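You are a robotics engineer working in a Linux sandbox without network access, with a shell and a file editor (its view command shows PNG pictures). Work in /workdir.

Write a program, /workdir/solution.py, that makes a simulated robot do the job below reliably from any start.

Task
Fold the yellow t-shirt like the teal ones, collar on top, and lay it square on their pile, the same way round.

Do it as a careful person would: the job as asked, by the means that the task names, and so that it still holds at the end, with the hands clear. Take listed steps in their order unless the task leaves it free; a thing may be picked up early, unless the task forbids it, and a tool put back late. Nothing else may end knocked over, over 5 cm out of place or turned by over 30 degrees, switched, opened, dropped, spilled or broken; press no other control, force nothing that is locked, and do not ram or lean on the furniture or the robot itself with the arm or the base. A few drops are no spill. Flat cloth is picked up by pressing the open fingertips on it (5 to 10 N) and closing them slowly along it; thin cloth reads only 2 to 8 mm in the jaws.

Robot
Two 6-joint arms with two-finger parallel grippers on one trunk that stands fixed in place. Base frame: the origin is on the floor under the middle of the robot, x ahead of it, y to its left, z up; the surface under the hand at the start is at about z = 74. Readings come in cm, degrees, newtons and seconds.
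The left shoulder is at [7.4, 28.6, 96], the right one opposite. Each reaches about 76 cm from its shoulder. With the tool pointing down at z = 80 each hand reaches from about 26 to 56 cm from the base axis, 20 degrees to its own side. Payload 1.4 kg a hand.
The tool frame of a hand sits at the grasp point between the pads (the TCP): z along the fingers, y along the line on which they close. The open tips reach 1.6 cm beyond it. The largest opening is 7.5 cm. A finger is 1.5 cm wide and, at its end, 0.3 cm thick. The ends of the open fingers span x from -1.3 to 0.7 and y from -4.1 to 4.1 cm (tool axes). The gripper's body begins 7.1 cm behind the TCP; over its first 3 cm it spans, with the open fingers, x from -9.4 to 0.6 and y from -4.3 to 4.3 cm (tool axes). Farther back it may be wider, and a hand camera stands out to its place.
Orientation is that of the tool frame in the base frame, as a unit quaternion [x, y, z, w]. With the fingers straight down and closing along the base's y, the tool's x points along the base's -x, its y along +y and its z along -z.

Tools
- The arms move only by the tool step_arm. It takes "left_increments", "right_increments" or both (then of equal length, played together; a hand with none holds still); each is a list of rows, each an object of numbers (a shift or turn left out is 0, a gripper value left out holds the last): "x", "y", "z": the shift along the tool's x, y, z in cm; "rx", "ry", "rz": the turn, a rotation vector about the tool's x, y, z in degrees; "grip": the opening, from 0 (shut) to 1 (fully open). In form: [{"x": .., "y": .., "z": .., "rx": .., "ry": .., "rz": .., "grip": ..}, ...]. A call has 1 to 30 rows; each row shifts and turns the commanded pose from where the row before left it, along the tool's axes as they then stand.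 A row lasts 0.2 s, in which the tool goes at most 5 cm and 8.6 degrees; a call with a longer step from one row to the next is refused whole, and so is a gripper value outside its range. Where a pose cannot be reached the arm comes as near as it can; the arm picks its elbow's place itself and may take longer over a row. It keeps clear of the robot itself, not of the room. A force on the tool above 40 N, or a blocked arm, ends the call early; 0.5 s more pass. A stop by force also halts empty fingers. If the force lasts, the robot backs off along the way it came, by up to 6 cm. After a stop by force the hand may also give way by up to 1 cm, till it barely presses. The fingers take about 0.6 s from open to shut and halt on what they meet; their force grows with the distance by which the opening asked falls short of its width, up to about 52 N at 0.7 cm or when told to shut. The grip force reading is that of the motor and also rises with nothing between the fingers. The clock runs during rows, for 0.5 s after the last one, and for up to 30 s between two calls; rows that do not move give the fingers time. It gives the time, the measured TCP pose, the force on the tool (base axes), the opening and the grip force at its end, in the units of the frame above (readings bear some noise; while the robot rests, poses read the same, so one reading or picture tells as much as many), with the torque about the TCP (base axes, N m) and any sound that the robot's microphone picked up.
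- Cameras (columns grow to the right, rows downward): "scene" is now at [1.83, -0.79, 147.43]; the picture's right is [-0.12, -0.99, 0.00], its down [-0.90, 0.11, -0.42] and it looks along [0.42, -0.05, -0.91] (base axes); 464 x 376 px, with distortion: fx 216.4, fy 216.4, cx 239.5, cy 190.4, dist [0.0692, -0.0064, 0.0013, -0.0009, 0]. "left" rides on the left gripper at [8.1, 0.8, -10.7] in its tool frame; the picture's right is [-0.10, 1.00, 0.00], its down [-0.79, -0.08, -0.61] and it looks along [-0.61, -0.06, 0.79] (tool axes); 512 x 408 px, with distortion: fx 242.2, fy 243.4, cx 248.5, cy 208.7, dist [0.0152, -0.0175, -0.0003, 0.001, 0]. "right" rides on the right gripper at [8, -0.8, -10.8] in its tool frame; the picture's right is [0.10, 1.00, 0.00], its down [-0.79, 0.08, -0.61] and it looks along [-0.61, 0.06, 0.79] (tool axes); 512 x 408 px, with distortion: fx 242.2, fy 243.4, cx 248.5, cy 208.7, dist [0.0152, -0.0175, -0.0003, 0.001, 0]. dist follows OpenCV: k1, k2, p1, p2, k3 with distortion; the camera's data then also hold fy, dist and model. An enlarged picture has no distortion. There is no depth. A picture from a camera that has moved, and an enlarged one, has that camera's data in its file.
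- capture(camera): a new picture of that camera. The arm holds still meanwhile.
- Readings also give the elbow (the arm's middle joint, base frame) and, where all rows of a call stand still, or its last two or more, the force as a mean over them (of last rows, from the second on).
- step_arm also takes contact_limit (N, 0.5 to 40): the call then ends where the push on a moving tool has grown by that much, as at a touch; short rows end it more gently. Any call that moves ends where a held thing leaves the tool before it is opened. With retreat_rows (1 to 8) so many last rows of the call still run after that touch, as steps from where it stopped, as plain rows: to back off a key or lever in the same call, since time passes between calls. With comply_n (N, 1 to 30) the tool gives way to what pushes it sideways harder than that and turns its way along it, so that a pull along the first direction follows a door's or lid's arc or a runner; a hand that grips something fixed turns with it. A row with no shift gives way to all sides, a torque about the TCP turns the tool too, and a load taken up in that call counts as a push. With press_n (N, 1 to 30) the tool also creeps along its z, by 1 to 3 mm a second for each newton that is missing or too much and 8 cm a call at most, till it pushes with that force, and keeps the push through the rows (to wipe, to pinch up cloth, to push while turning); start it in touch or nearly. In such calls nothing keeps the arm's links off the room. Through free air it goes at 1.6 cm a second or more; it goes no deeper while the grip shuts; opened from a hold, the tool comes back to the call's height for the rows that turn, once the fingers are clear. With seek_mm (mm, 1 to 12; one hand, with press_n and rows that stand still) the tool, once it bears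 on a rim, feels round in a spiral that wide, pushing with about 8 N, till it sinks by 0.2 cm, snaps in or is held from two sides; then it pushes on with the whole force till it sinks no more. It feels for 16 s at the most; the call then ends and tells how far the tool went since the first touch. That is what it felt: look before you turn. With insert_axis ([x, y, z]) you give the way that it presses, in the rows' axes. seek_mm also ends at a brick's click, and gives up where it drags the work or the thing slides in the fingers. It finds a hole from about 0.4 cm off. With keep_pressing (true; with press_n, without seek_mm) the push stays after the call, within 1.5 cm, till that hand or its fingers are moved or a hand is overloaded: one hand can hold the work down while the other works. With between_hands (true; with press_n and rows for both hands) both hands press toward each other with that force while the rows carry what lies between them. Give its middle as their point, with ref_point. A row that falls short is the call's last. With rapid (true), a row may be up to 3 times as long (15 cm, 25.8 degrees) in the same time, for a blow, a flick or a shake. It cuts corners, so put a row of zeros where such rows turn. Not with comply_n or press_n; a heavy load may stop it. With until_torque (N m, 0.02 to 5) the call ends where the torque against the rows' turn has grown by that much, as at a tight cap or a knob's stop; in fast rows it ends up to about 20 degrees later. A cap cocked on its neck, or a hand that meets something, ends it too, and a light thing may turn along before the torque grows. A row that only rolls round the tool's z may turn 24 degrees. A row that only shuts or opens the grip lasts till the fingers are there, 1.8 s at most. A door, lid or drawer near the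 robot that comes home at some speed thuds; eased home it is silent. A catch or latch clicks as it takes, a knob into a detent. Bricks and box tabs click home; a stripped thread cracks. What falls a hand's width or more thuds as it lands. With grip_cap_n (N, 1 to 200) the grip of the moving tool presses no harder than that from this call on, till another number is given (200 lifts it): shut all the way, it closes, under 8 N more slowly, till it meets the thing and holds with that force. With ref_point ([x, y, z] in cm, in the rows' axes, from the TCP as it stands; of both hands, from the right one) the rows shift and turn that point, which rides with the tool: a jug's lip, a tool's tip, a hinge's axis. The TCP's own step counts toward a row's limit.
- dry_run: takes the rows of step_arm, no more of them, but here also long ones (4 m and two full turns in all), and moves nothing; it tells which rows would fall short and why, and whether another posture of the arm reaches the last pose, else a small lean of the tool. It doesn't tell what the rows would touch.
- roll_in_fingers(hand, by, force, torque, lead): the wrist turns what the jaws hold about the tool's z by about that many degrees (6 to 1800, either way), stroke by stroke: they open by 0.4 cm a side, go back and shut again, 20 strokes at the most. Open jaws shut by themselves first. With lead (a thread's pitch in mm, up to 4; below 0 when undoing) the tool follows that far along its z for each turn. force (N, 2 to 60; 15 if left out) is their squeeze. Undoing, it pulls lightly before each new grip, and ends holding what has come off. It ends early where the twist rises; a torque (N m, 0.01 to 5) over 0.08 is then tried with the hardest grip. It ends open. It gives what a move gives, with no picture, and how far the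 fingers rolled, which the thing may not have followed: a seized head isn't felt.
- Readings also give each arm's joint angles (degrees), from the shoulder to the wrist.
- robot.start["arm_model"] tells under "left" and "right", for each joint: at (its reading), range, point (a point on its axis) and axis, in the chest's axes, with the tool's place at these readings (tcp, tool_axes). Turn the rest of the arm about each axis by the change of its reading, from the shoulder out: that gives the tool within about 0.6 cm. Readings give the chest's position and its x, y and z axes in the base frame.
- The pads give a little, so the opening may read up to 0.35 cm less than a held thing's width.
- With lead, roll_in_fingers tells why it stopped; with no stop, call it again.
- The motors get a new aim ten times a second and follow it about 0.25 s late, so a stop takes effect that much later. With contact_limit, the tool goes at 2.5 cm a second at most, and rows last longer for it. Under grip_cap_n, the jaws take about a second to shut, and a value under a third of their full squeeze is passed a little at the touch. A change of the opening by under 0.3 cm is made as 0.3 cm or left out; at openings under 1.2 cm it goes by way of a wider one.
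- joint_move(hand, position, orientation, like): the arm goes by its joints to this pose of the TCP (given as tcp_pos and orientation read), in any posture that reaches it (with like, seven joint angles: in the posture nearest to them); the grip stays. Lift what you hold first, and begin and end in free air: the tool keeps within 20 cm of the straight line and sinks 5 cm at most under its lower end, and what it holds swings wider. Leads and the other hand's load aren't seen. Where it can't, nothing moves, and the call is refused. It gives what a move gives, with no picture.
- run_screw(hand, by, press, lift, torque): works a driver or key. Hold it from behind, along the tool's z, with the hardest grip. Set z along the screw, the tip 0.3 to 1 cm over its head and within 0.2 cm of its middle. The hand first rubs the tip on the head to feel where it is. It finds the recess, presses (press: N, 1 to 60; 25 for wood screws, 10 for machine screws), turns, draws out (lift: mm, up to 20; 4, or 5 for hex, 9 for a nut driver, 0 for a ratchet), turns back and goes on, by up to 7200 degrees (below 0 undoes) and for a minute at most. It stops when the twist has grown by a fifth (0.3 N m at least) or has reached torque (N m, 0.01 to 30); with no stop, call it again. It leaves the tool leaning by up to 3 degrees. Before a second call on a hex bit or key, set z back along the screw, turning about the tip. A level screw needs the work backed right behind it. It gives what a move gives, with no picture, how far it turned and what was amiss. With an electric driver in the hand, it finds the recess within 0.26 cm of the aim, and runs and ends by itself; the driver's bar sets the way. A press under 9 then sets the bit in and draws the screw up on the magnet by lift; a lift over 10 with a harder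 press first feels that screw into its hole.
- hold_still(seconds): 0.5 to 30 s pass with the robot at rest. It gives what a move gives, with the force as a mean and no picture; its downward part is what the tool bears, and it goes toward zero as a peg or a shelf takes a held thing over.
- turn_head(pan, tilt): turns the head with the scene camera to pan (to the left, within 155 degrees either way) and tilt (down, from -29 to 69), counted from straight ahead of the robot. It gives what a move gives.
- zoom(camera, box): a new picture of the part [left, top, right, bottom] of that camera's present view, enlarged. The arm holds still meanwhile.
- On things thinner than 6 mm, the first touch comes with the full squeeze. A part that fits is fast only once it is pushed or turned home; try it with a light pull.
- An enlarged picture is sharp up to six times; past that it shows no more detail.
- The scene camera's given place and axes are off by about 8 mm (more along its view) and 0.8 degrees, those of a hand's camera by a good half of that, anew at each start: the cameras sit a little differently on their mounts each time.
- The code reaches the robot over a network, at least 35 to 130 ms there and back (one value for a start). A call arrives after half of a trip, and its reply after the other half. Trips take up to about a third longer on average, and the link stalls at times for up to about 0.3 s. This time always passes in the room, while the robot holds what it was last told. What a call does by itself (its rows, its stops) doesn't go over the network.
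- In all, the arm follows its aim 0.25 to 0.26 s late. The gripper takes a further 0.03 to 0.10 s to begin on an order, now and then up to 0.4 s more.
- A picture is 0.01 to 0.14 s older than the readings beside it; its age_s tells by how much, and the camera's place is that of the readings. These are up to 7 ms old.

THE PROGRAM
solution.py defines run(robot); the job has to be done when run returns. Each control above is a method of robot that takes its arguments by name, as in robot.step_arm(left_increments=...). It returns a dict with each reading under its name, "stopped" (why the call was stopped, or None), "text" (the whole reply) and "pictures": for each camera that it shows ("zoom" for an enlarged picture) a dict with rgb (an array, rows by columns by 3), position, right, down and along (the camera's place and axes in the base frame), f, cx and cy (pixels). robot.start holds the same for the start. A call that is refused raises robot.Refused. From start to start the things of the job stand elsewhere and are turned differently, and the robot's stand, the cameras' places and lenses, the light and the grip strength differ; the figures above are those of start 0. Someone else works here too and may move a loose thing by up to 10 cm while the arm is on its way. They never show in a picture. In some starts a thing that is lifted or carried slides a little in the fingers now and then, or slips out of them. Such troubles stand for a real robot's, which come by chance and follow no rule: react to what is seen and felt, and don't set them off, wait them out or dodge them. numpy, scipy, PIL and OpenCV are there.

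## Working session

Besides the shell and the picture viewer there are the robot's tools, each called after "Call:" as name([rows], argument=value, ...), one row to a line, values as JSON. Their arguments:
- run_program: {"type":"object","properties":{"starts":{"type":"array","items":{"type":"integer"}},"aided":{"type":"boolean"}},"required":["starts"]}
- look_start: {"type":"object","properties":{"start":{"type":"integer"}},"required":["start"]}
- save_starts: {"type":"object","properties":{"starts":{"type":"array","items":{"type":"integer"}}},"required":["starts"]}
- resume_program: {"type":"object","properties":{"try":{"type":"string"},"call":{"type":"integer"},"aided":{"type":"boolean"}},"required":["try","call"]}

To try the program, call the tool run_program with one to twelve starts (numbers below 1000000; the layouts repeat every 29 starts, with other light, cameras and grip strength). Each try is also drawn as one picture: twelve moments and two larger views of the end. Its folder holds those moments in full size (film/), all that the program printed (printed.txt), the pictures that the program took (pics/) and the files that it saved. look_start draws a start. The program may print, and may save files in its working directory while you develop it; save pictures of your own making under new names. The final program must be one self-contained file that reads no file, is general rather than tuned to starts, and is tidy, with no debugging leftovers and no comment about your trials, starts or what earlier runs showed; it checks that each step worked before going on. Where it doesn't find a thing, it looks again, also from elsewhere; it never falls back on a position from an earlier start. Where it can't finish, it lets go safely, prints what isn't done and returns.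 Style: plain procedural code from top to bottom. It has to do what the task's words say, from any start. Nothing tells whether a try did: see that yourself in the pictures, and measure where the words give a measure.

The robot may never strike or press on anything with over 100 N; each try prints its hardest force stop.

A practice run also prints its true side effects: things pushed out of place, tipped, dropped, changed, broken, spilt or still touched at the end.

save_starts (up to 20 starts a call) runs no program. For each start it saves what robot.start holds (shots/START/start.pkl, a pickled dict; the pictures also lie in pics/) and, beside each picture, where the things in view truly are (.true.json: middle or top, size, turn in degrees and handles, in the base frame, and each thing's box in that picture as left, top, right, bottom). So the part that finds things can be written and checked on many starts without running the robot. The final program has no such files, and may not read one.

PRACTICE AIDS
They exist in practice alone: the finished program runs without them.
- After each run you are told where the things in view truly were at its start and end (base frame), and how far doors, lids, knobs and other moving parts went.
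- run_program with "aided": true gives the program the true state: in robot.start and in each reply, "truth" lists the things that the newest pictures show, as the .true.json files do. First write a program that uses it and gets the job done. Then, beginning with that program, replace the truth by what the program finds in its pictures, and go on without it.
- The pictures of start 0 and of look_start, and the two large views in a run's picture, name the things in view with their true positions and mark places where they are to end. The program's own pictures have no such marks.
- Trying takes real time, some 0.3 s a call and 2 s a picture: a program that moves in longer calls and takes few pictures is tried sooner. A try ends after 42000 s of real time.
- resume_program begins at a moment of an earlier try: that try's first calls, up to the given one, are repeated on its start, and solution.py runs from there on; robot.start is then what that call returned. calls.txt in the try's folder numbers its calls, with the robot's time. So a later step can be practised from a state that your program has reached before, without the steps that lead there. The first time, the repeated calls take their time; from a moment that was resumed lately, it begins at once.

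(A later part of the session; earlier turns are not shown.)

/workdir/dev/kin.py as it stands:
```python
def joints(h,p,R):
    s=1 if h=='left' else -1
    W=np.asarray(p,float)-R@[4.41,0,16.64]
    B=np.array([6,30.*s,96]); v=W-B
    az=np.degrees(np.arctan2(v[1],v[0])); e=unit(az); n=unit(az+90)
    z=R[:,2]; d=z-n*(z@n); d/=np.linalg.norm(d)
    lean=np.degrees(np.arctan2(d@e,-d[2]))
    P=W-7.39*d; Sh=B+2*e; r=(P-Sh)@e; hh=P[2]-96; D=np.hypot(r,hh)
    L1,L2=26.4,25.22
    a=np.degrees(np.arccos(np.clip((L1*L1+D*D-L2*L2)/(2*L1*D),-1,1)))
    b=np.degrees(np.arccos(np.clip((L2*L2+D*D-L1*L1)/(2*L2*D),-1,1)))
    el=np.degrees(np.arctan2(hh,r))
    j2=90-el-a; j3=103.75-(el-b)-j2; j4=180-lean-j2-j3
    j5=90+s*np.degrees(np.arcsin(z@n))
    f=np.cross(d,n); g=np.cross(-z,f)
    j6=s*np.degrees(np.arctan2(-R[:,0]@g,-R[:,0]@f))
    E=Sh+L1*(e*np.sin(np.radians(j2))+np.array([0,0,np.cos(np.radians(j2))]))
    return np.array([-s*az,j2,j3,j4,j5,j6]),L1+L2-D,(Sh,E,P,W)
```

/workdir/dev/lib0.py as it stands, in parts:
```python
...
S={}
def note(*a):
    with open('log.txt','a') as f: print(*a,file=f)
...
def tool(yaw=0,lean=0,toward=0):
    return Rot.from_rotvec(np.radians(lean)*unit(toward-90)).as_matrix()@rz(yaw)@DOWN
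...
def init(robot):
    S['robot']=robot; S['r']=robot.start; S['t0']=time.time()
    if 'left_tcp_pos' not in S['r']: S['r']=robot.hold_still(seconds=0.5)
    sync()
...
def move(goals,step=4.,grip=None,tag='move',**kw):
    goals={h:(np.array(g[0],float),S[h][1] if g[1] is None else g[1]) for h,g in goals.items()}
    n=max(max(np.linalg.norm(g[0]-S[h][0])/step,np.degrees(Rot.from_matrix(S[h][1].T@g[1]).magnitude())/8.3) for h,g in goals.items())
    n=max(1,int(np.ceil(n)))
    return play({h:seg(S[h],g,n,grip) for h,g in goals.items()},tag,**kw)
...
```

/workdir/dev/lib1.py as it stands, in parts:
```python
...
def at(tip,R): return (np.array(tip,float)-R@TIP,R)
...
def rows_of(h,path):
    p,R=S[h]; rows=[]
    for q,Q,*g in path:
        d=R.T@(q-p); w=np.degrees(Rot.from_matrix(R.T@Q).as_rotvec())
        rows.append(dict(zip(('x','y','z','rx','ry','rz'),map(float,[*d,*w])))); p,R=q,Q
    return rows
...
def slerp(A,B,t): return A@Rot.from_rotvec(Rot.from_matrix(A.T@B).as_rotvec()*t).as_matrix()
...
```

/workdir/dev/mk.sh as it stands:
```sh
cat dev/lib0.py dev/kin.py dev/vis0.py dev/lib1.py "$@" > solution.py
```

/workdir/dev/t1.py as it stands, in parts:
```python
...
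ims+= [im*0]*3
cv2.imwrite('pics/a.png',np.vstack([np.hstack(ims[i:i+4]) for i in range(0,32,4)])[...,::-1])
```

```bash
cd /workdir && for d in $(ls -d runs/* | tail -2); do echo $d; cat $d/log.txt; done
```

```text
runs/007_start16
   truth {'centre': [46.6, 10.6, 74.2], 'top_z': 74.8, 'own_corners': [[22.5, 2.7, 74.2], [31.9, 31.3, 74.2], [63.5, 29.2, 74.3], [49.0, -14.5, 74.3]], 'lies_open': 1.0, 'neck': [63.8, 4.9, 74.2]}
    5   2.0 move l [30.01 37.97 91.93] err [ 0.01 -0.03 -0.07] 0.3deg F [0.6, 0.2, 0.6] gap 7.5 0.0 
    5   2.0 move r [ 29.72 -34.88  91.86] err [-0.28  0.12 -0.14] 0.4deg F [-0.9, -0.1, -0.3] gap 7.5 0.1 
   13   4.6 move l [49.34 22.87 76.97] err [-0.11  0.11  0.  ] 0.3deg F [-2.8, 0.2, 0.8] gap 3.04 0.0 
   13   4.6 move r [41.65 -0.99 77.01] err [ 0.02 -0.1   0.04] 0.2deg F [-1.3, -2.5, 0.7] gap 2.95 0.1 
   27   6.2 grip l [49.43 22.72 76.3 ] err [-0.02 -0.04 -0.67] 0.2deg F [-1.7, 0.2, 0.7] gap 3.04 0.1 
   27   6.2 grip r [41.81 -0.93 76.36] err [ 0.18 -0.04 -0.61] 0.2deg F [-0.5, -0.9, 0.3] gap 2.95 0.0 
   70   8.9 slide l [45.83 12.27 75.71] err [ 0.51 -0.18 -1.26] 1.1deg F [1.6, 0.4, 2.8] gap 3.02 0.1 
   70   8.9 slide r [ 46.2  -11.6   75.77] err [ 0.88  0.85 -1.2 ] 1.8deg F [0.8, 2.8, 6.6] gap 2.95 0.0 
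   92  10.1 move l [45.57 12.43 79.35] err [-0.26  0.16 -0.36] 0.7deg F [-0.1, 0.7, 0.1] gap 3.04 0.2 
   92  10.1 move r [ 45.72 -12.15  79.32] err [-0.48 -0.55 -0.45] 1.8deg F [1.2, 0.5, -1.2] gap 2.95 0.0 
   96  11.9 move l [32.84 28.92 85.04] err [-0.16 -0.08  0.04] 1.4deg F [0.2, 0.0, -0.8] gap 3.04 0.2 
   96  11.9 move r [ 32.49 -29.37  85.35] err [-0.51 -0.37  0.35] 1.7deg F [0.6, -0.2, 0.1] gap 2.95 0.1 
   truth {'centre': [46.8, 2.0, 74.2], 'top_z': 74.8, 'own_corners': [[25.9, -12.4, 74.2], [27.3, 17.7, 74.2], [56.8, 24.6, 74.2], [56.4, -21.2, 74.2]], 'lies_open': 1.0, 'neck': [64.7, 1.6, 74.2]}
   truth {'centre': [46.8, 2.0, 74.2], 'top_z': 74.8, 'own_corners': [[25.9, -12.4, 74.2], [27.3, 17.7, 74.2], [56.8, 24.6, 74.2], [56.4, -21.2, 74.2]], 'lies_open': 1.0, 'neck': [64.7, 1.6, 74.2]}
  102  14.4 move l [51.56 23.01 81.28] err [-0.33  0.18 -0.32] 0.9deg F [-3.8, 0.4, -0.6] gap 3.04 0.1 
  102  14.4 move r [32.09  4.58 82.85] err [-0.29 -0.86 -0.75] 1.6deg F [-2.1, -1.9, -0.4] gap 2.95 0.0 
  107  16.0 move l [54.68 23.62 76.36] err [-0.62  0.01 -0.54] 1.5deg F [0.8, -0.7, -0.3] gap 3.04 0.0 
  107  16.0 move r [29.07 14.18 77.24] err [ 0.17 -2.76  0.34] 1.6deg F [-1.8, -1.0, 0.8] gap 2.95 0.1 
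  136  18.0 grip l [54.79 23.55 75.78] err [-0.51 -0.06 -1.12] 1.2deg F [1.4, 1.2, 6.6] gap 3.03 0.0 
  136  18.0 grip r [28.97 14.25 76.14] err [ 0.07 -2.69 -0.76] 1.4deg F [1.5, 1.4, 6.4] gap 2.95 0.1 
  165  19.8 close l [55.38 22.95 75.63] err [-0.68  0.63 -1.27] 0.7deg F [-0.2, 1.5, 11.1] gap 0.84 0.0 
  165  19.8 close r [29.12 13.86 76.08] err [ 0.   -1.6  -0.82] 0.7deg F [1.8, 3.5, 7.5] gap 0.85 1.4 
dry  every row is in reach
  212  23.7 arc l [54.    1.4  77.12] err [-0.64  0.57  0.11] 1.2deg F [0.0, 0.8, 0.7] gap 0.85 0.0 
  212  23.7 arc r [28.97  5.86 77.06] err [ 0.22 -2.04  0.13] 2.0deg F [-0.7, 1.3, 0.5] gap 0.83 0.5 
  238  26.3 release l [53.97 -1.62 83.72] err [-0.59  0.54 -0.29] 1.3deg F [1.2, -1.2, -0.8] gap 1.85 0.1 
  238  26.3 release r [28.7   2.78 84.09] err [ 0.04 -2.12  0.16] 1.8deg F [1.2, 0.6, -1.7] gap 1.83 0.1 
  243  28.5 move l [32.42 29.64 85.13] err [-0.58  0.64  0.13] 0.9deg F [1.8, 0.8, 0.3] gap 1.85 0.0 
  243  28.5 move r [ 33.18 -30.76  86.37] err [ 0.18 -1.76  1.37] 1.9deg F [2.2, 0.3, -1.0] gap 1.83 0.1 
   truth {'centre': [46.3, 0.2, 74.5], 'top_z': 77.6, 'own_corners': [[25.4, -12.0, 74.2], [28.1, 7.7, 77.0], [55.9, 2.4, 75.2], [55.7, -20.7, 74.2]], 'lies_open': 0.81, 'neck': [64.2, 2.1, 74.2]}
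  247  30.7 move r [ 50.24 -20.61  82.38] err [ 0.27 -2.16  0.78] 1.7deg F [-2.8, -0.6, -0.1] gap 3.03 0.1 
  247  30.7 move l [30.98  0.31 83.81] err [-0.43  0.36  0.21] 1.1deg F [-2.0, 1.9, 0.3] gap 3.05 0.0 
  250  32.2 move r [ 53.37 -21.6   77.67] err [ 0.03 -2.19  0.77] 1.9deg F [-3.2, -0.5, -0.7] gap 3.03 0.1 
  250  32.2 move l [ 26.86 -11.18  77.53] err [-0.46  0.17  0.63] 1.1deg F [-1.7, 3.5, 0.4] gap 3.05 0.1 
  262  34.2 grip l [ 26.76 -11.14  76.17] err [-0.56  0.21 -0.73] 1.1deg F [-0.7, -0.4, 1.5] gap 3.04 0.0 
  262  34.2 grip r [ 53.43 -21.61  76.21] err [ 0.09 -2.2  -0.69] 1.8deg F [-1.7, 0.5, 0.4] gap 3.03 0.1 
  302  36.5 close l [ 26.98 -10.32  76.01] err [-0.64 -0.44 -0.89] 2.7deg F [1.1, -2.3, 8.1] gap 0.0 1.9 
  302  36.5 close r [ 53.82 -20.66  75.68] err [-0.34 -2.51 -1.22] 2.5deg F [-1.9, -1.7, 7.3] gap 0.0 40.8 
dry  every row is in reach
  361  40.4 arc r [53.9   1.23 76.38] err [ 0.02 -2.14 -0.63] 1.8deg F [-0.5, -1.6, 1.8] gap 0.0 40.2 
  361  40.4 arc l [27.19 -2.02 76.83] err [-0.46  0.29 -0.1 ] 0.7deg F [-1.2, 0.8, -0.5] gap 0.0 0.0 
  504  47.6 release l [27.3   0.95 83.73] err [-0.42  0.26 -0.2 ] 1.1deg F [1.7, -0.5, -0.2] gap 1.9 0.0 
  504  47.6 release r [54.08  4.38 82.77] err [ 0.13 -1.99 -1.24] 1.8deg F [2.6, 1.8, -0.1] gap 1.9 0.0 
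  512  50.1 move l [32.45 29.04 84.45] err [-0.55  0.04 -0.55] 1.1deg F [-0.3, 0.0, -1.0] gap 1.9 0.0 
  512  50.1 move r [ 33.2  -31.04  85.43] err [ 0.2  -2.04  0.43] 2.0deg F [0.8, 0.3, -0.4] gap 1.9 0.0 
   truth {'centre': [46.1, 0.4, 74.5], 'top_z': 77.6, 'own_corners': [[26.1, -12.4, 74.2], [27.7, 3.5, 76.8], [55.7, 3.2, 75.2], [56.4, -19.9, 74.1]], 'lies_open': 0.81, 'neck': [63.9, 3.2, 74.2]}
   truth {'centre': [46.1, 0.4, 74.5], 'top_z': 77.6, 'own_corners': [[26.1, -12.4, 74.2], [27.7, 3.5, 76.8], [55.7, 3.2, 75.2], [56.4, -19.9, 74.1]], 'lies_open': 0.81, 'neck': [63.9, 3.2, 74.2]}
  521  53.5 move l [25.1   3.36 80.35] err [-0.6   0.38  0.08] 1.4deg F [0.3, 0.4, 0.4] gap 3.5 0.0 
  521  53.5 move r [ 28.92 -13.97  80.25] err [ 0.17 -2.23 -0.02] 2.0deg F [0.8, 0.6, -0.3] gap 3.5 0.1 
  525  54.4 move l [24.98  3.68 77.28] err [-0.62  0.21  0.08] 1.4deg F [-0.1, -0.3, 0.8] gap 3.5 0.0 
  525  54.4 move r [ 28.96 -14.63  77.23] err [ 0.11 -2.39  0.03] 2.1deg F [0.3, 0.1, 0.5] gap 3.5 0.0 
  539  56.6 grip l [25.04  3.34 76.53] err [-0.56 -0.13 -0.67] 1.3deg F [-0.9, 1.2, 0.4] gap 3.5 0.0 
  539  56.6 grip r [ 28.83 -14.12  76.21] err [-0.02 -1.88 -0.99] 2.0deg F [-0.5, 0.2, 0.2] gap 3.5 0.2 
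  564  59.2 close l [26.93  2.93 75.62] err [-0.39 -0.9  -1.58] 1.3deg F [-1.1, 1.7, 5.2] gap 0.0 0.5 
  564  59.2 close r [ 30.2  -13.5   75.56] err [-0.36 -1.62 -1.64] 2.2deg F [-2.0, -3.4, 9.5] gap 0.0 40.2 
dry  every row is in reach
  587  62.7 half l [36.26  5.2  93.21] err [-0.49  0.51  0.09] 1.1deg F [-1.3, 1.3, 0.1] gap 0.0 0.1 
  587  62.7 half r [ 39.71 -10.98  92.12] err [ 0.05 -1.57 -1.  ] 1.7deg F [-1.4, -0.8, -0.5] gap 0.0 40.0 
   truth {'centre': [46.1, 0.4, 74.5], 'top_z': 77.6, 'own_corners': [[26.1, -12.4, 74.2], [27.6, 2.7, 75.9], [55.7, 3.2, 75.2], [56.4, -19.9, 74.1]], 'lies_open': 0.81, 'neck': [63.9, 3.2, 74.2]}
  595  66.2 half l [52.57  8.53 78.39] err [-0.74  0.42 -0.17] 1.2deg F [0.9, -0.4, 0.9] gap 0.0 0.2 
  595  66.2 half r [56.17 -7.84 77.46] err [-0.05 -1.86 -1.1 ] 2.1deg F [-5.0, -0.6, -0.2] gap 0.0 40.4 
  607  68.6 release l [55.58  9.15 79.85] err [ 0.31  0.63 -4.71] 1.1deg F [-2.6, 0.1, 0.2] gap 2.2 0.1 
  607  68.6 release r [58.72 -7.28 78.18] err [ 0.54 -1.7  -6.38] 1.7deg F [-1.2, 0.3, 0.7] gap 2.2 0.0 
  613  71.9 move l [33.44 29.46 80.39] err [ 0.44  0.46 -4.61] 1.0deg F [2.2, -1.3, -0.4] gap 2.2 0.1 
  613  71.9 move r [ 33.57 -30.81  79.53] err [ 0.57 -1.81 -5.47] 1.8deg F [0.3, -0.4, -1.0] gap 2.2 0.1 
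   truth {'centre': [46.1, 0.4, 74.5], 'top_z': 77.6, 'own_corners': [[26.1, -12.4, 74.2], [27.6, 2.7, 75.9], [55.7, 3.2, 75.2], [56.4, -19.9, 74.1]], 'lies_open': 0.81, 'neck': [63.9, 3.2, 74.2]}
runs/007_start21
   truth {'centre': [39.1, -7.9, 74.2], 'top_z': 74.8, 'own_corners': [[19.3, -23.9, 74.2], [17.9, 6.2, 74.2], [48.1, 15.6, 74.3], [50.2, -30.4, 74.3]], 'lies_open': 1.0, 'neck': [57.1, -7.1, 74.2]}
    5   2.2 move l [29.77 38.09 91.9 ] err [-0.23  0.09 -0.1 ] 0.3deg F [1.8, -0.6, 0.0] gap 7.5 0.0 
    5   2.2 move r [ 29.96 -35.04  92.08] err [-0.04 -0.04  0.08] 0.3deg F [-0.6, 0.2, -0.4] gap 7.5 0.1 
   14   4.8 move l [42.88  4.57 77.06] err [-0.05 -0.15  0.09] 0.4deg F [-2.0, 1.1, 0.6] gap 3.03 0.0 
   14   4.8 move r [ 43.83 -20.19  76.9 ] err [-0.23 -0.03 -0.07] 0.4deg F [-1.7, -0.1, -0.2] gap 3.02 0.1 
   26   6.4 grip l [43.02  4.57 76.44] err [ 0.09 -0.15 -0.53] 0.2deg F [-1.9, 0.7, 0.3] gap 3.03 0.1 
   26   6.4 grip r [ 43.99 -20.09  76.39] err [-0.07  0.07 -0.58] 0.4deg F [-1.0, -0.2, 0.9] gap 3.02 0.0 
   70   9.0 slide l [51.17 11.9  75.98] err [ 0.25 -0.55 -0.99] 0.7deg F [-2.5, -0.1, 2.1] gap 3.03 0.0 
   70   9.0 slide r [ 51.01 -12.3   75.96] err [ 0.09  0.15 -1.01] 0.3deg F [-2.8, -1.5, 2.0] gap 3.02 0.1 
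   90  10.1 move l [51.14 12.03 79.6 ] err [-0.03  0.13 -0.38] 0.5deg F [2.5, -1.1, -1.3] gap 3.03 0.0 
   90  10.1 move r [ 50.95 -12.3   79.56] err [-0.06  0.   -0.4 ] 0.1deg F [2.0, 1.0, -1.4] gap 3.02 0.1 
   95  12.1 move l [33.23 29.28 85.14] err [0.23 0.28 0.14] 0.8deg F [1.6, -0.4, -0.6] gap 3.03 0.1 
   95  12.1 move r [ 33.12 -28.82  84.83] err [ 0.12  0.18 -0.17] 0.1deg F [1.4, 0.9, -0.7] gap 3.02 0.0 
   truth {'centre': [44.7, -2.2, 74.2], 'top_z': 74.9, 'own_corners': [[24.5, -17.5, 74.2], [24.1, 12.6, 74.2], [54.6, 21.0, 74.1], [54.9, -25.0, 74.1]], 'lies_open': 1.0, 'neck': [62.7, -1.9, 74.2]}
   truth {'centre': [44.7, -2.2, 74.2], 'top_z': 74.9, 'own_corners': [[24.5, -17.5, 74.2], [24.1, 12.6, 74.2], [54.6, 21.0, 74.1], [54.9, -25.0, 74.1]], 'lies_open': 1.0, 'neck': [62.7, -1.9, 74.2]}
  101  14.2 move l [48.83 18.86 81.5 ] err [ 0.1   0.08 -0.1 ] 0.8deg F [-3.1, 1.3, 0.2] gap 3.03 0.1 
  101  14.2 move r [30.11  0.72 83.47] err [ 0.15  0.14 -0.13] 0.4deg F [-2.2, -2.0, -0.5] gap 3.02 0.1 
  106  15.7 move l [52.27 20.   76.73] err [ 0.17  0.3  -0.17] 0.7deg F [-3.6, -0.2, 0.6] gap 3.03 0.0 
  106  15.7 move r [26.03 12.22 76.79] err [ 0.03  0.3  -0.11] 0.6deg F [-1.3, -3.0, -0.4] gap 3.02 0.0 
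  127  17.6 grip l [52.13 19.98 75.68] err [ 0.03  0.28 -1.22] 0.7deg F [-0.4, 0.2, 7.5] gap 3.02 0.1 
  127  17.6 grip r [25.99 12.2  76.06] err [-0.01  0.28 -0.84] 0.6deg F [0.0, -0.7, 8.2] gap 3.02 0.0 
  163  19.9 close l [52.55 18.94 75.71] err [-0.37  0.51 -1.19] 1.5deg F [-3.6, 1.5, 6.5] gap 0.29 12.2 
  163  19.9 close r [26.1  11.48 76.01] err [-0.18  1.03 -0.89] 2.2deg F [0.1, 2.5, 9.3] gap 0.42 15.8 
dry  right hand would fall short: row 14 (row 14: the arm would meet the robot's body; short by 0.4 cm and 3.0 degrees; no clear posture reaches the last pose from here; it does with the tool turned by [-15.0, 1.0, 1.0] degrees about the base axes)
  214  23.6 arc l [52.36 -2.58 76.91] err [-0.04  0.38 -0.09] 0.9deg F [-2.8, 2.8, 1.9] gap 0.27 11.6 
  214  23.6 arc r [26.31  3.11 76.99] err [0.08 0.44 0.24] 2.8deg F [-0.8, -0.8, 1.2] gap 0.39 15.1 
  236  25.3 release l [52.44 -4.24 76.87] err [ 0.    1.72 -7.13] 0.7deg F [-1.1, 0.7, -0.5] gap 1.87 0.1 
  236  25.3 release r [26.26  2.33 76.98] err [-0.01  2.66 -6.77] 2.3deg F [0.1, 1.4, -0.7] gap 1.89 0.0 
  264  27.8 move l [33.28 30.84 78.11] err [ 0.28  1.84 -6.89] 0.6deg F [-0.8, 0.7, 0.0] gap 1.87 0.0 
  264  27.8 move r [ 33.07 -26.15  79.51] err [ 0.07  2.85 -5.49] 2.1deg F [-0.7, 0.2, -0.1] gap 1.89 0.1 
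   truth {'centre': [43.3, -1.7, 74.5], 'top_z': 77.5, 'own_corners': [[24.2, -16.9, 74.2], [26.0, 2.6, 75.2], [45.0, 13.8, 77.2], [55.6, -23.2, 74.2]], 'lies_open': 0.89, 'neck': [60.8, 0.6, 74.2]}
  277  29.9 move r [ 49.45 -18.42  75.81] err [ 0.23  2.91 -5.79] 2.4deg F [-2.8, -0.5, 0.1] gap 2.99 0.0 
  277  29.9 move l [29.05 -2.53 76.32] err [-0.17  1.97 -7.28] 0.9deg F [-0.8, 1.8, 1.6] gap 2.96 0.1 
  305  31.2 move r [ 48.89 -18.44  75.67] err [-3.76  3.57 -1.23] 7.2deg F [2.6, -0.4, 3.4] gap 2.99 0.0 stopped in row 4 (left hand): the force on the tool passed its limit at 54 N (the readings are from after the stop); the commanded pose is now the measured one
  305  31.2 move l [25.97 -5.27 76.28] err [-0.09 10.82 -0.62] 8.9deg F [0.5, 0.4, 12.4] gap 2.95 0.0 stopped in row 4 (left hand): the force on the tool passed its limit at 54 N (the readings are from after the stop); the commanded pose is now the measured one
     > stops so far: 1, the hardest at 54 N
     > stopped in row 4 (left hand): the force on the tool passed its limit at 54 N (the readings are from after the stop); the commanded pose is now the measured one
  357  33.1 grip l [26.04 -5.38 76.35] err [ 0.07 -0.11  0.07] 0.3deg F [-0.2, 1.5, 7.2] gap 2.91 0.0 
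  357  33.1 grip r [ 49.01 -18.46  75.61] err [ 0.12 -0.02 -0.06] 0.1deg F [-0.2, 0.5, 7.2] gap 2.99 0.0 
     > stops so far: 1, the hardest at 54 N
  416  35.4 close l [26.33 -5.09 76.23] err [ 0.18 -1.31 -0.05] 3.0deg F [-0.2, -2.6, 7.7] gap 0.43 8.1 
  416  35.4 close r [ 49.62 -17.5   75.6 ] err [ 0.01 -0.38 -0.07] 0.8deg F [-2.0, -2.2, 6.8] gap 0.43 7.0 
     > stops so far: 1, the hardest at 54 N
dry  left hand would fall short: row 13, 14 (row 13: the arm would meet the robot's body; short by 0.6 cm and 4.0 degrees; no clear posture reaches the last pose from here; it does with the tool turned by [-12.0, 6.0, -7.0] degrees about the base axes)
right hand would fall short: row 7 (row 7: the arm would meet the other arm; short by 1.1 cm and 2.0 degrees; no clear posture reaches the last pose from here; it does with the tool turned by [5.0, 13.0, 5.0] degrees about the base axes)
  476  37.6 arc r [ 50.61 -10.87  83.55] err [ -0.74 -11.48   6.55] 32.7deg F [0.5, 0.7, -0.2] gap 0.42 6.8 
  476  37.6 arc l [26.73 -5.63 79.07] err [1.09 1.21 2.32] 29.5deg F [2.4, -0.6, -1.5] gap 0.42 7.0 
     > stops so far: 1, the hardest at 54 N
  521  40.2 release l [26.56 -6.21 86.67] err [ 1.09 -2.36  2.92] 29.2deg F [-0.7, 1.2, -0.1] gap 1.92 0.1 
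  521  40.2 release r [53.12 -8.44 87.39] err [  1.94 -12.05   3.39] 32.4deg F [-1.9, -0.4, 0.1] gap 1.92 0.1 
     > stops so far: 1, the hardest at 54 N
  525  42.1 move l [35.16 12.32 97.5 ] err [  2.16 -16.68  12.5 ] 15.1deg F [-1.5, 1.0, -0.4] gap 1.92 0.1 
  525  42.1 move r [ 31.6  -25.33  94.09] err [-1.4   3.67  9.09] 24.2deg F [3.0, 0.0, -0.2] gap 1.92 0.0 
     > stops so far: 1, the hardest at 54 N
   truth {'centre': [40.7, -5.6, 74.8], 'top_z': 79.1, 'own_corners': [[33.8, -27.5, 74.2], [26.2, -12.2, 75.2], [35.7, 8.2, 77.7], [56.9, -14.6, 75.8]], 'lies_open': 0.74, 'neck': [55.0, 3.3, 74.2]}
   truth {'centre': [40.7, -5.6, 74.8], 'top_z': 79.1, 'own_corners': [[33.8, -27.5, 74.2], [26.2, -12.2, 75.2], [35.7, 8.2, 77.7], [56.9, -14.6, 75.8]], 'lies_open': 0.74, 'neck': [55.0, 3.3, 74.2]}
  532  45.5 move l [ 23.44 -17.09  86.78] err [ 1.02 -0.46  6.51] 19.3deg F [-0.2, 0.2, -1.1] gap 3.52 0.0 
  532  45.5 move r [ 30.98 -23.97  90.54] err [-1.65  3.69 10.27] 53.9deg F [0.3, -0.4, 0.6] gap 3.52 0.1 
     > stops so far: 1, the hardest at 54 N
  534  46.3 move l [ 22.87 -15.99  84.07] err [0.8  0.27 6.87] 18.9deg F [1.8, -2.5, -0.1] gap 3.52 0.0 
  534  46.3 move r [ 29.83 -24.57  87.65] err [-3.14  3.46 10.45] 54.1deg F [0.0, 0.7, 0.1] gap 3.52 0.0 
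     > stops so far: 1, the hardest at 54 N
  540  48.4 grip l [ 23.17 -15.82  82.33] err [1.1  0.44 5.13] 19.4deg F [-1.8, -1.2, 1.2] gap 3.52 0.1 
  540  48.4 grip r [ 29.7  -24.03  86.25] err [-3.27  4.    9.05] 53.5deg F [0.4, -0.8, 0.5] gap 3.51 0.1 
     > stops so far: 1, the hardest at 54 N
  546  50.8 close l [ 25.04 -14.77  80.23] err [1.68 0.3  3.03] 18.9deg F [0.3, -1.1, 0.4] gap 0.0 45.6 
  546  50.8 close r [ 30.69 -23.41  84.22] err [-3.56  3.43  7.02] 53.9deg F [0.2, 0.1, 0.3] gap 0.0 46.2 
     > stops so far: 1, the hardest at 54 N
dry  left hand would fall short: row 10, 12 (row 10: joint 4 at its end (1 is at the shoulder); short by 0.9 cm and 1.0 degrees; another posture of the arm reaches the last pose)
  554  53.9 half l [35.16 -8.01 93.46] err [-0.24 -5.21  0.38] 17.7deg F [0.6, -2.5, 0.8] gap 0.0 46.5 
  554  53.9 half r [ 47.71 -25.2   90.16] err [-0.22 -8.86 -2.92] 55.0deg F [-2.8, 0.1, -1.8] gap 0.0 45.4 
     > stops so far: 1, the hardest at 54 N
   truth {'centre': [40.7, -5.6, 74.8], 'top_z': 79.1, 'own_corners': [[33.8, -27.5, 74.2], [26.2, -12.2, 75.2], [35.7, 8.2, 77.7], [56.9, -14.6, 75.8]], 'lies_open': 0.74, 'neck': [55.0, 3.3, 74.2]}
  563  57.9 half l [43.09  6.32 82.6 ] err [-4.56 -2.22  4.2 ] 17.5deg F [-0.6, 0.1, 0.3] gap 0.0 45.9 stopped in row 12 (right hand): the force on the tool passed its limit at 53 N (the readings are from after the stop); the commanded pose is now the measured one
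  563  57.9 half r [ 55.22 -26.73  75.47] err [ -4.96 -21.73  -2.93] 57.5deg F [1.5, -0.2, 4.9] gap 0.01 0.2 stopped in row 12 (right hand): the force on the tool passed its limit at 53 N (the readings are from after the stop); the commanded pose is now the measured one
     > stops so far: 2, the hardest at 54 N
     > stopped in row 12 (right hand): the force on the tool passed its limit at 53 N (the readings are from after the stop); the commanded pose is now the measured one
  570  60.5 release l [44.5   7.65 88.61] err [-0.06 -0.03  0.01] 0.3deg F [0.6, 0.6, -1.2] gap 2.2 0.0 
  570  60.5 release r [ 56.86 -25.58  81.09] err [ 0.17 -0.21 -0.38] 2.0deg F [-0.3, 0.3, -0.6] gap 2.21 0.0 
     > stops so far: 2, the hardest at 54 N
  575  63.4 move l [32.96 28.83 85.12] err [-0.04 -0.17  0.12] 0.3deg F [-0.8, 0.0, -0.2] gap 2.2 0.1 
  575  63.4 move r [ 33.22 -29.18  84.39] err [ 0.22 -0.18 -0.61] 1.8deg F [1.2, -0.2, -0.3] gap 2.21 0.0 
     > stops so far: 2, the hardest at 54 N
   truth {'centre': [40.7, -5.6, 74.8], 'top_z': 79.1, 'own_corners': [[33.8, -27.5, 74.2], [26.2, -12.2, 75.2], [35.7, 8.2, 77.7], [56.9, -14.6, 75.8]], 'lies_open': 0.74, 'neck': [55.0, 3.3, 74.2]}
```

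```bash
cd /workdir && cat > dev/sheet.py <<'E'
import sys,glob
from PIL import Image,ImageDraw
# usage: sheet.py cols run:lo:hi[:kind] ...
cols=int(sys.argv[1]); f=[]
for a in sys.argv[2:]:
    a=a.split(':'); d=sorted(glob.glob('runs/*'+a[0]))[-1]; lo=int(a[1]) if len(a)>1 and a[1] else 1; hi=int(a[2]) if len(a)>2 and a[2] else 9999; k=a[3] if len(a)>3 else ''
    f+=[p for p in sorted(glob.glob(d+'/pics/*'+k+'.png')) if lo<=int(p.split('/')[-1].split('_')[0])<=hi]
w=min(1800//cols,600); h=w*408//512
W=Image.new('RGB',(w*cols,h*((len(f)+cols-1)//cols)))
for i,p in enumerate(f):
    im=Image.open(p).convert('RGB'); s=min(w/im.width,h/im.height)
    im=im.resize((int(im.width*s),int(im.height*s)),Image.LANCZOS); ImageDraw.Draw(im).text((3,3),p[5:].replace('/pics',''),fill=(255,0,0))
    W.paste(im,(w*(i%cols),h*(i//cols)))
W.save('pics/a.png'); print(len(f))
E
python3 dev/sheet.py 5 007_start16:1:33 007_start21:1:33
```

```text
28
```

View /workdir/pics/a.png

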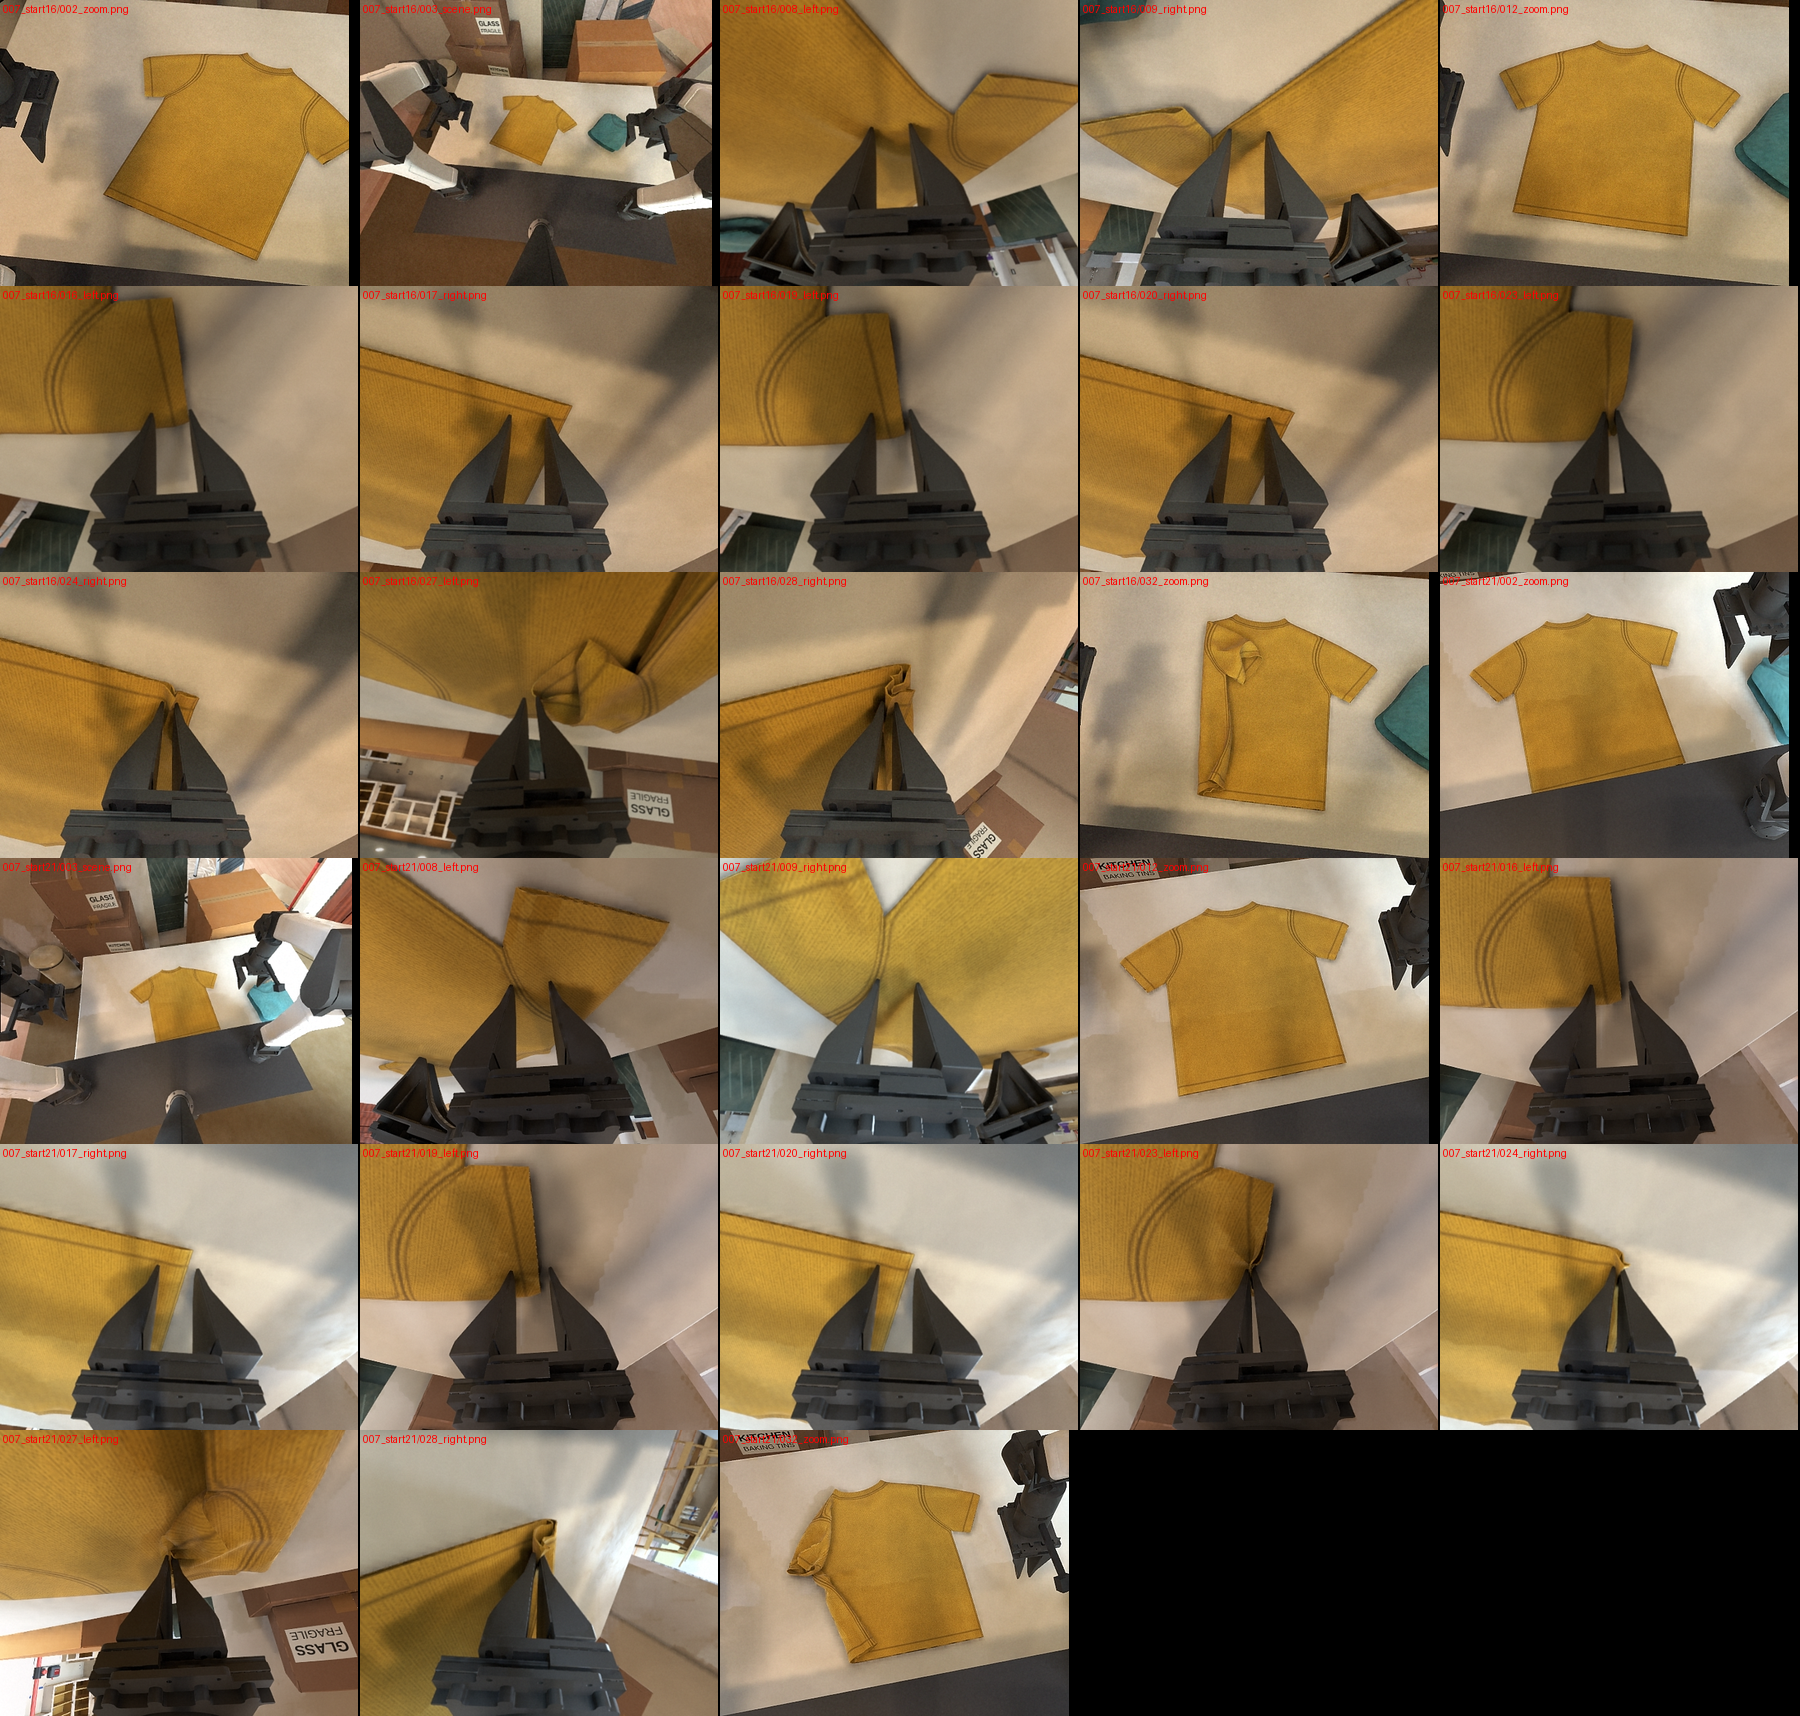

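```bash
cd /workdir && cat > dev/e4.py <<'E'
import re
def ok(poses):
    t=S['robot'].dry_run(**{h+'_increments':rows_of(h,p) for h,p in poses.items()})
    if 'first' not in S: S['first']=1; note({k:v for k,v in t.items() if k!='truth'})
    t=t['text']
    return 'ok' if 'every row' in t else re.sub(r'; (no clear|another).*?(\n|$)',' | ',t).replace(' hand would fall short','').replace('the arm would meet','')
def run(robot):
    init(robot)
    move({'left':([42,28,84],tool(15)),'right':([34,0,82],tool(60))})
    for yaw,lean,tw in [(0,0,0),(0,35,90),(0,50,90),(0,60,90),(20,50,90),(0,50,105),(170,0,0),(170,35,90),(170,50,90),(160,60,90),(90,0,0),(90,30,90),(90,30,0)]:
        lo,hi=14,40; why=''
        for k in range(6):
            x=(lo+hi)/2; R=tool(yaw,lean,tw)
            r=ok({'right':[at([38,5,77],R),at([x,5,75.5],R)]})
            if r=='ok': hi=x
            else: lo=x; why=r
        note('plate',yaw,lean,tw,hi,why)
    for z in (75.5,79,82,85,88):
      for yaw,lean,tw in [(90,0,0),(90,20,180),(0,0,0)]:
        lo,hi=10,30; why=''
        for k in range(5):
            x=(lo+hi)/2; R=tool(yaw,lean,tw)
            r=ok({'right':[at([34,-5,z],R),at([x,-5,z],R)]})
            if r=='ok': hi=x
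            else: lo=x; why=r
        note('plate z',z,yaw,lean,tw,hi,why)
    for yaw,lean,tw in [(90,0,0),(90,15,90),(90,28,90),(0,0,0),(0,20,90),(45,0,0),(-60,0,0)]:
        lo,hi=1,17; why=''
        for k in range(5):
            y=(lo+hi)/2
            r=ok({h:[at([32,s*18,79],tool(-s*yaw,lean,-s*tw)),at([32,s*y,75.5],tool(-s*yaw,lean,-s*tw))] for h,s in (('left',1),('right',-1))})
            if r=='ok': hi=y
            else: lo=y; why=r
        note('pair',yaw,lean,tw,hi,why)
    for yn in (0,170):
      for yf,lf,tf in [(32,32,0),(10,32,-10),(32,25,-35),(-20,30,-20)]:
        lo,hi=18,34; why=''
        for k in range(4):
            d=(lo+hi)/2
            L=[at([28+d,22,78],tool(32))]+[at([28+d,21-23*t,75+9*np.sin(np.pi*t)],slerp(tool(32),tool(yf,lf,tf),t)) for t in (0,.25,.5,.75,1)]
            Rr=[at([30,4,80],tool(yn))]+[at([28,13-7*t,75+3*np.sin(np.pi*t)],slerp(tool(yn),tool(yn,40,90),t)) for t in (0,.25,.5,.75,1)]
            r=ok({'left':L,'right':Rr})
            if 'other arm' not in r: hi=d
            else: lo=d; why=r
        note('fold',yn,yf,lf,tf,hi,why)
E
sh dev/mk.sh dev/e4.py
```

```text
(no output)
```

Call:
run_program(starts=[19], aided=true)

```text
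start 19: the program ran to its end; ended at 17 s after 221 calls; force stops 0; side effects: none; picture: runs/008_start19/film.png
truly, at the start (base frame, cm): yellow t-shirt middle [42.5, -0.5, 74.2], its own corners (two of the hem, then the upper outer ends) [[21.5, -14.9, 74.2], [22.5, 15.2, 74.2], [53.4, 22.1, 74.3], [51.8, -23.9, 74.3]], the middle of its top edge [60.5, -1.1, 74.2], 100% lying open; folded teal t-shirt middle [39.1, -49.9, 77.0], turned -77.0 degrees; folded teal t-shirt middle [38.4, -49.2, 75.0], turned -80.0 degrees
truly, at the end (base frame, cm): yellow t-shirt middle [42.5, -0.5, 74.2], its own corners (two of the hem, then the upper outer ends) [[21.5, -14.9, 74.2], [22.5, 15.2, 74.2], [53.4, 22.1, 74.3], [51.8, -23.9, 74.3]], the middle of its top edge [60.5, -1.1, 74.2], 100% lying open
```

```bash
cd /workdir && for d in $(ls -d runs/* | tail -1); do echo $d; cat $d/log.txt; done
```

```text
runs/008_start19
    4   2.2 move l [41.97 28.01 84.07] err [-0.03  0.01  0.07] 0.1deg F [-0.1, 0.1, 0.4] gap 7.5 0.0 
    4   2.2 move r [ 3.400e+01 -8.000e-02  8.212e+01] err [ 0.   -0.08  0.12] 0.3deg F [-2.2, -2.1, 0.1] gap 7.5 0.1 
{'stopped': None, 'text': 'every row is in reach', 'every row is in reach': '', 'pictures': {}}
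plate 0 0 0 17.25 right: row 2 (row 2:  the robot's body; short by 0.7 cm and 0.0 degrees | 
plate 0 35 90 26.59375 right: row 2 (row 2:  the robot's body; short by 0.4 cm and 0.0 degrees | 
plate 0 50 90 27.0 right: row 2 (row 2:  the robot's body; short by 0.4 cm and 0.0 degrees | 
plate 0 60 90 27.0 right: row 2 (row 2:  the robot's body; short by 0.4 cm and 0.0 degrees | 
plate 20 50 90 26.1875 right: row 2 (row 2:  the robot's body; short by 0.5 cm and 0.0 degrees | 
plate 0 50 105 23.75 right: row 2 (row 2:  the robot's body; short by 0.5 cm and 0.0 degrees | 
plate 170 0 0 26.59375 right: row 2 (row 2:  the robot's body; short by 0.4 cm and 0.0 degrees | 
plate 170 35 90 40 right: row 1, 2 (row 1: joint 6 at its end (1 is at the shoulder); short by 0.2 cm and 4.0 degrees | 
plate 170 50 90 26.1875 right: row 2 (row 2:  the robot's body; short by 0.4 cm and 0.0 degrees | 
plate 160 60 90 26.1875 right: row 2 (row 2:  the robot's body; short by 0.7 cm and 0.0 degrees | 
plate 90 0 0 22.53125 right: row 2 (row 2:  the robot's body; short by 0.8 cm and 0.0 degrees | 
plate 90 30 90 22.9375 right: row 2 (row 2:  the robot's body; short by 0.4 cm and 0.0 degrees | 
plate 90 30 0 26.1875 right: row 2 (row 2:  the robot's body; short by 0.4 cm and 0.0 degrees | 
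plate z 75.5 90 0 0 22.5 right: row 2 (row 2:  the robot's body; short by 0.9 cm and 0.0 degrees | 
plate z 75.5 90 20 180 20.0 right: row 2 (row 2:  the robot's body; short by 0.6 cm and 0.0 degrees | 
plate z 75.5 0 0 0 17.5 right: row 2 (row 2:  the robot's body; short by 0.5 cm and 0.0 degrees | 
plate z 79 90 0 0 22.5 right: row 2 (row 2:  the robot's body; short by 0.8 cm and 0.0 degrees | 
plate z 79 90 20 180 20.0 right: row 2 (row 2:  the robot's body; short by 0.9 cm and 0.0 degrees | 
plate z 79 0 0 0 17.5 right: row 2 (row 2:  the robot's body; short by 0.5 cm and 0.0 degrees | 
plate z 82 90 0 0 21.25 right: row 2 (row 2:  the robot's body; short by 0.7 cm and 0.0 degrees | 
plate z 82 90 20 180 20.0 right: row 2 (row 2:  the robot's body; short by 0.9 cm and 0.0 degrees | 
plate z 82 0 0 0 17.5 right: row 2 (row 2:  the robot's body; short by 0.5 cm and 0.0 degrees | 
plate z 85 90 0 0 20.625 right: row 2 (row 2:  the robot's body; short by 0.6 cm and 0.0 degrees | 
plate z 85 90 20 180 13.125 right: row 2 (row 2:  the robot's body; short by 0.4 cm and 0.0 degrees | 
plate z 85 0 0 0 17.5 right: row 2 (row 2:  the robot's body; short by 0.5 cm and 0.0 degrees | 
plate z 88 90 0 0 10.625 
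plate z 88 90 20 180 10.625 
plate z 88 0 0 0 10.625 
pair 90 0 0 12.5 left: row 2 (row 2:  the other arm; short by 0.7 cm and 0.0 degrees | 
pair 90 15 90 7.5 left: row 2 (row 2:  the other arm; short by 0.9 cm and 0.0 degrees | 
pair 90 28 90 3.0 right: row 2 (row 2:  the other arm; short by 1.0 cm and 0.0 degrees | 
pair 0 0 0 7.0 left: row 2 (row 2:  the other arm; short by 1.9 cm and 0.0 degrees | right: row 2 (row 2:  the other arm; short by 1.0 cm and 0.0 degrees | 
pair 0 20 90 1.5 
pair 45 0 0 10.0 left: row 2 (row 2:  the other arm; short by 1.9 cm and 0.0 degrees | right: row 2 (row 2:  the other arm; short by 1.1 cm and 0.0 degrees | 
pair -60 0 0 4.5 left: row 2 (row 2:  the other arm; short by 1.1 cm and 0.0 degrees | 
fold 0 32 32 0 24.0 right: row 5 (row 5:  the other arm; short by 1.9 cm and 8.0 degrees | 
fold 0 10 32 -10 25.0 left: row 5 (row 5:  the other arm; short by 5.4 cm and 8.0 degrees | right: row 4 (row 4:  the other arm; short by 0.5 cm and 2.0 degrees | 
fold 0 32 25 -35 24.0 right: row 4, 5 (row 4:  the other arm; short by 0.7 cm and 3.0 degrees | 
fold 0 -20 30 -20 25.0 left: row 4, 5 (row 4:  the other arm; short by 2.5 cm and 6.0 degrees | 
fold 170 32 32 0 19.0 
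fold 170 10 32 -10 19.0 
fold 170 32 25 -35 19.0 
fold 170 -20 30 -20 19.0 
```

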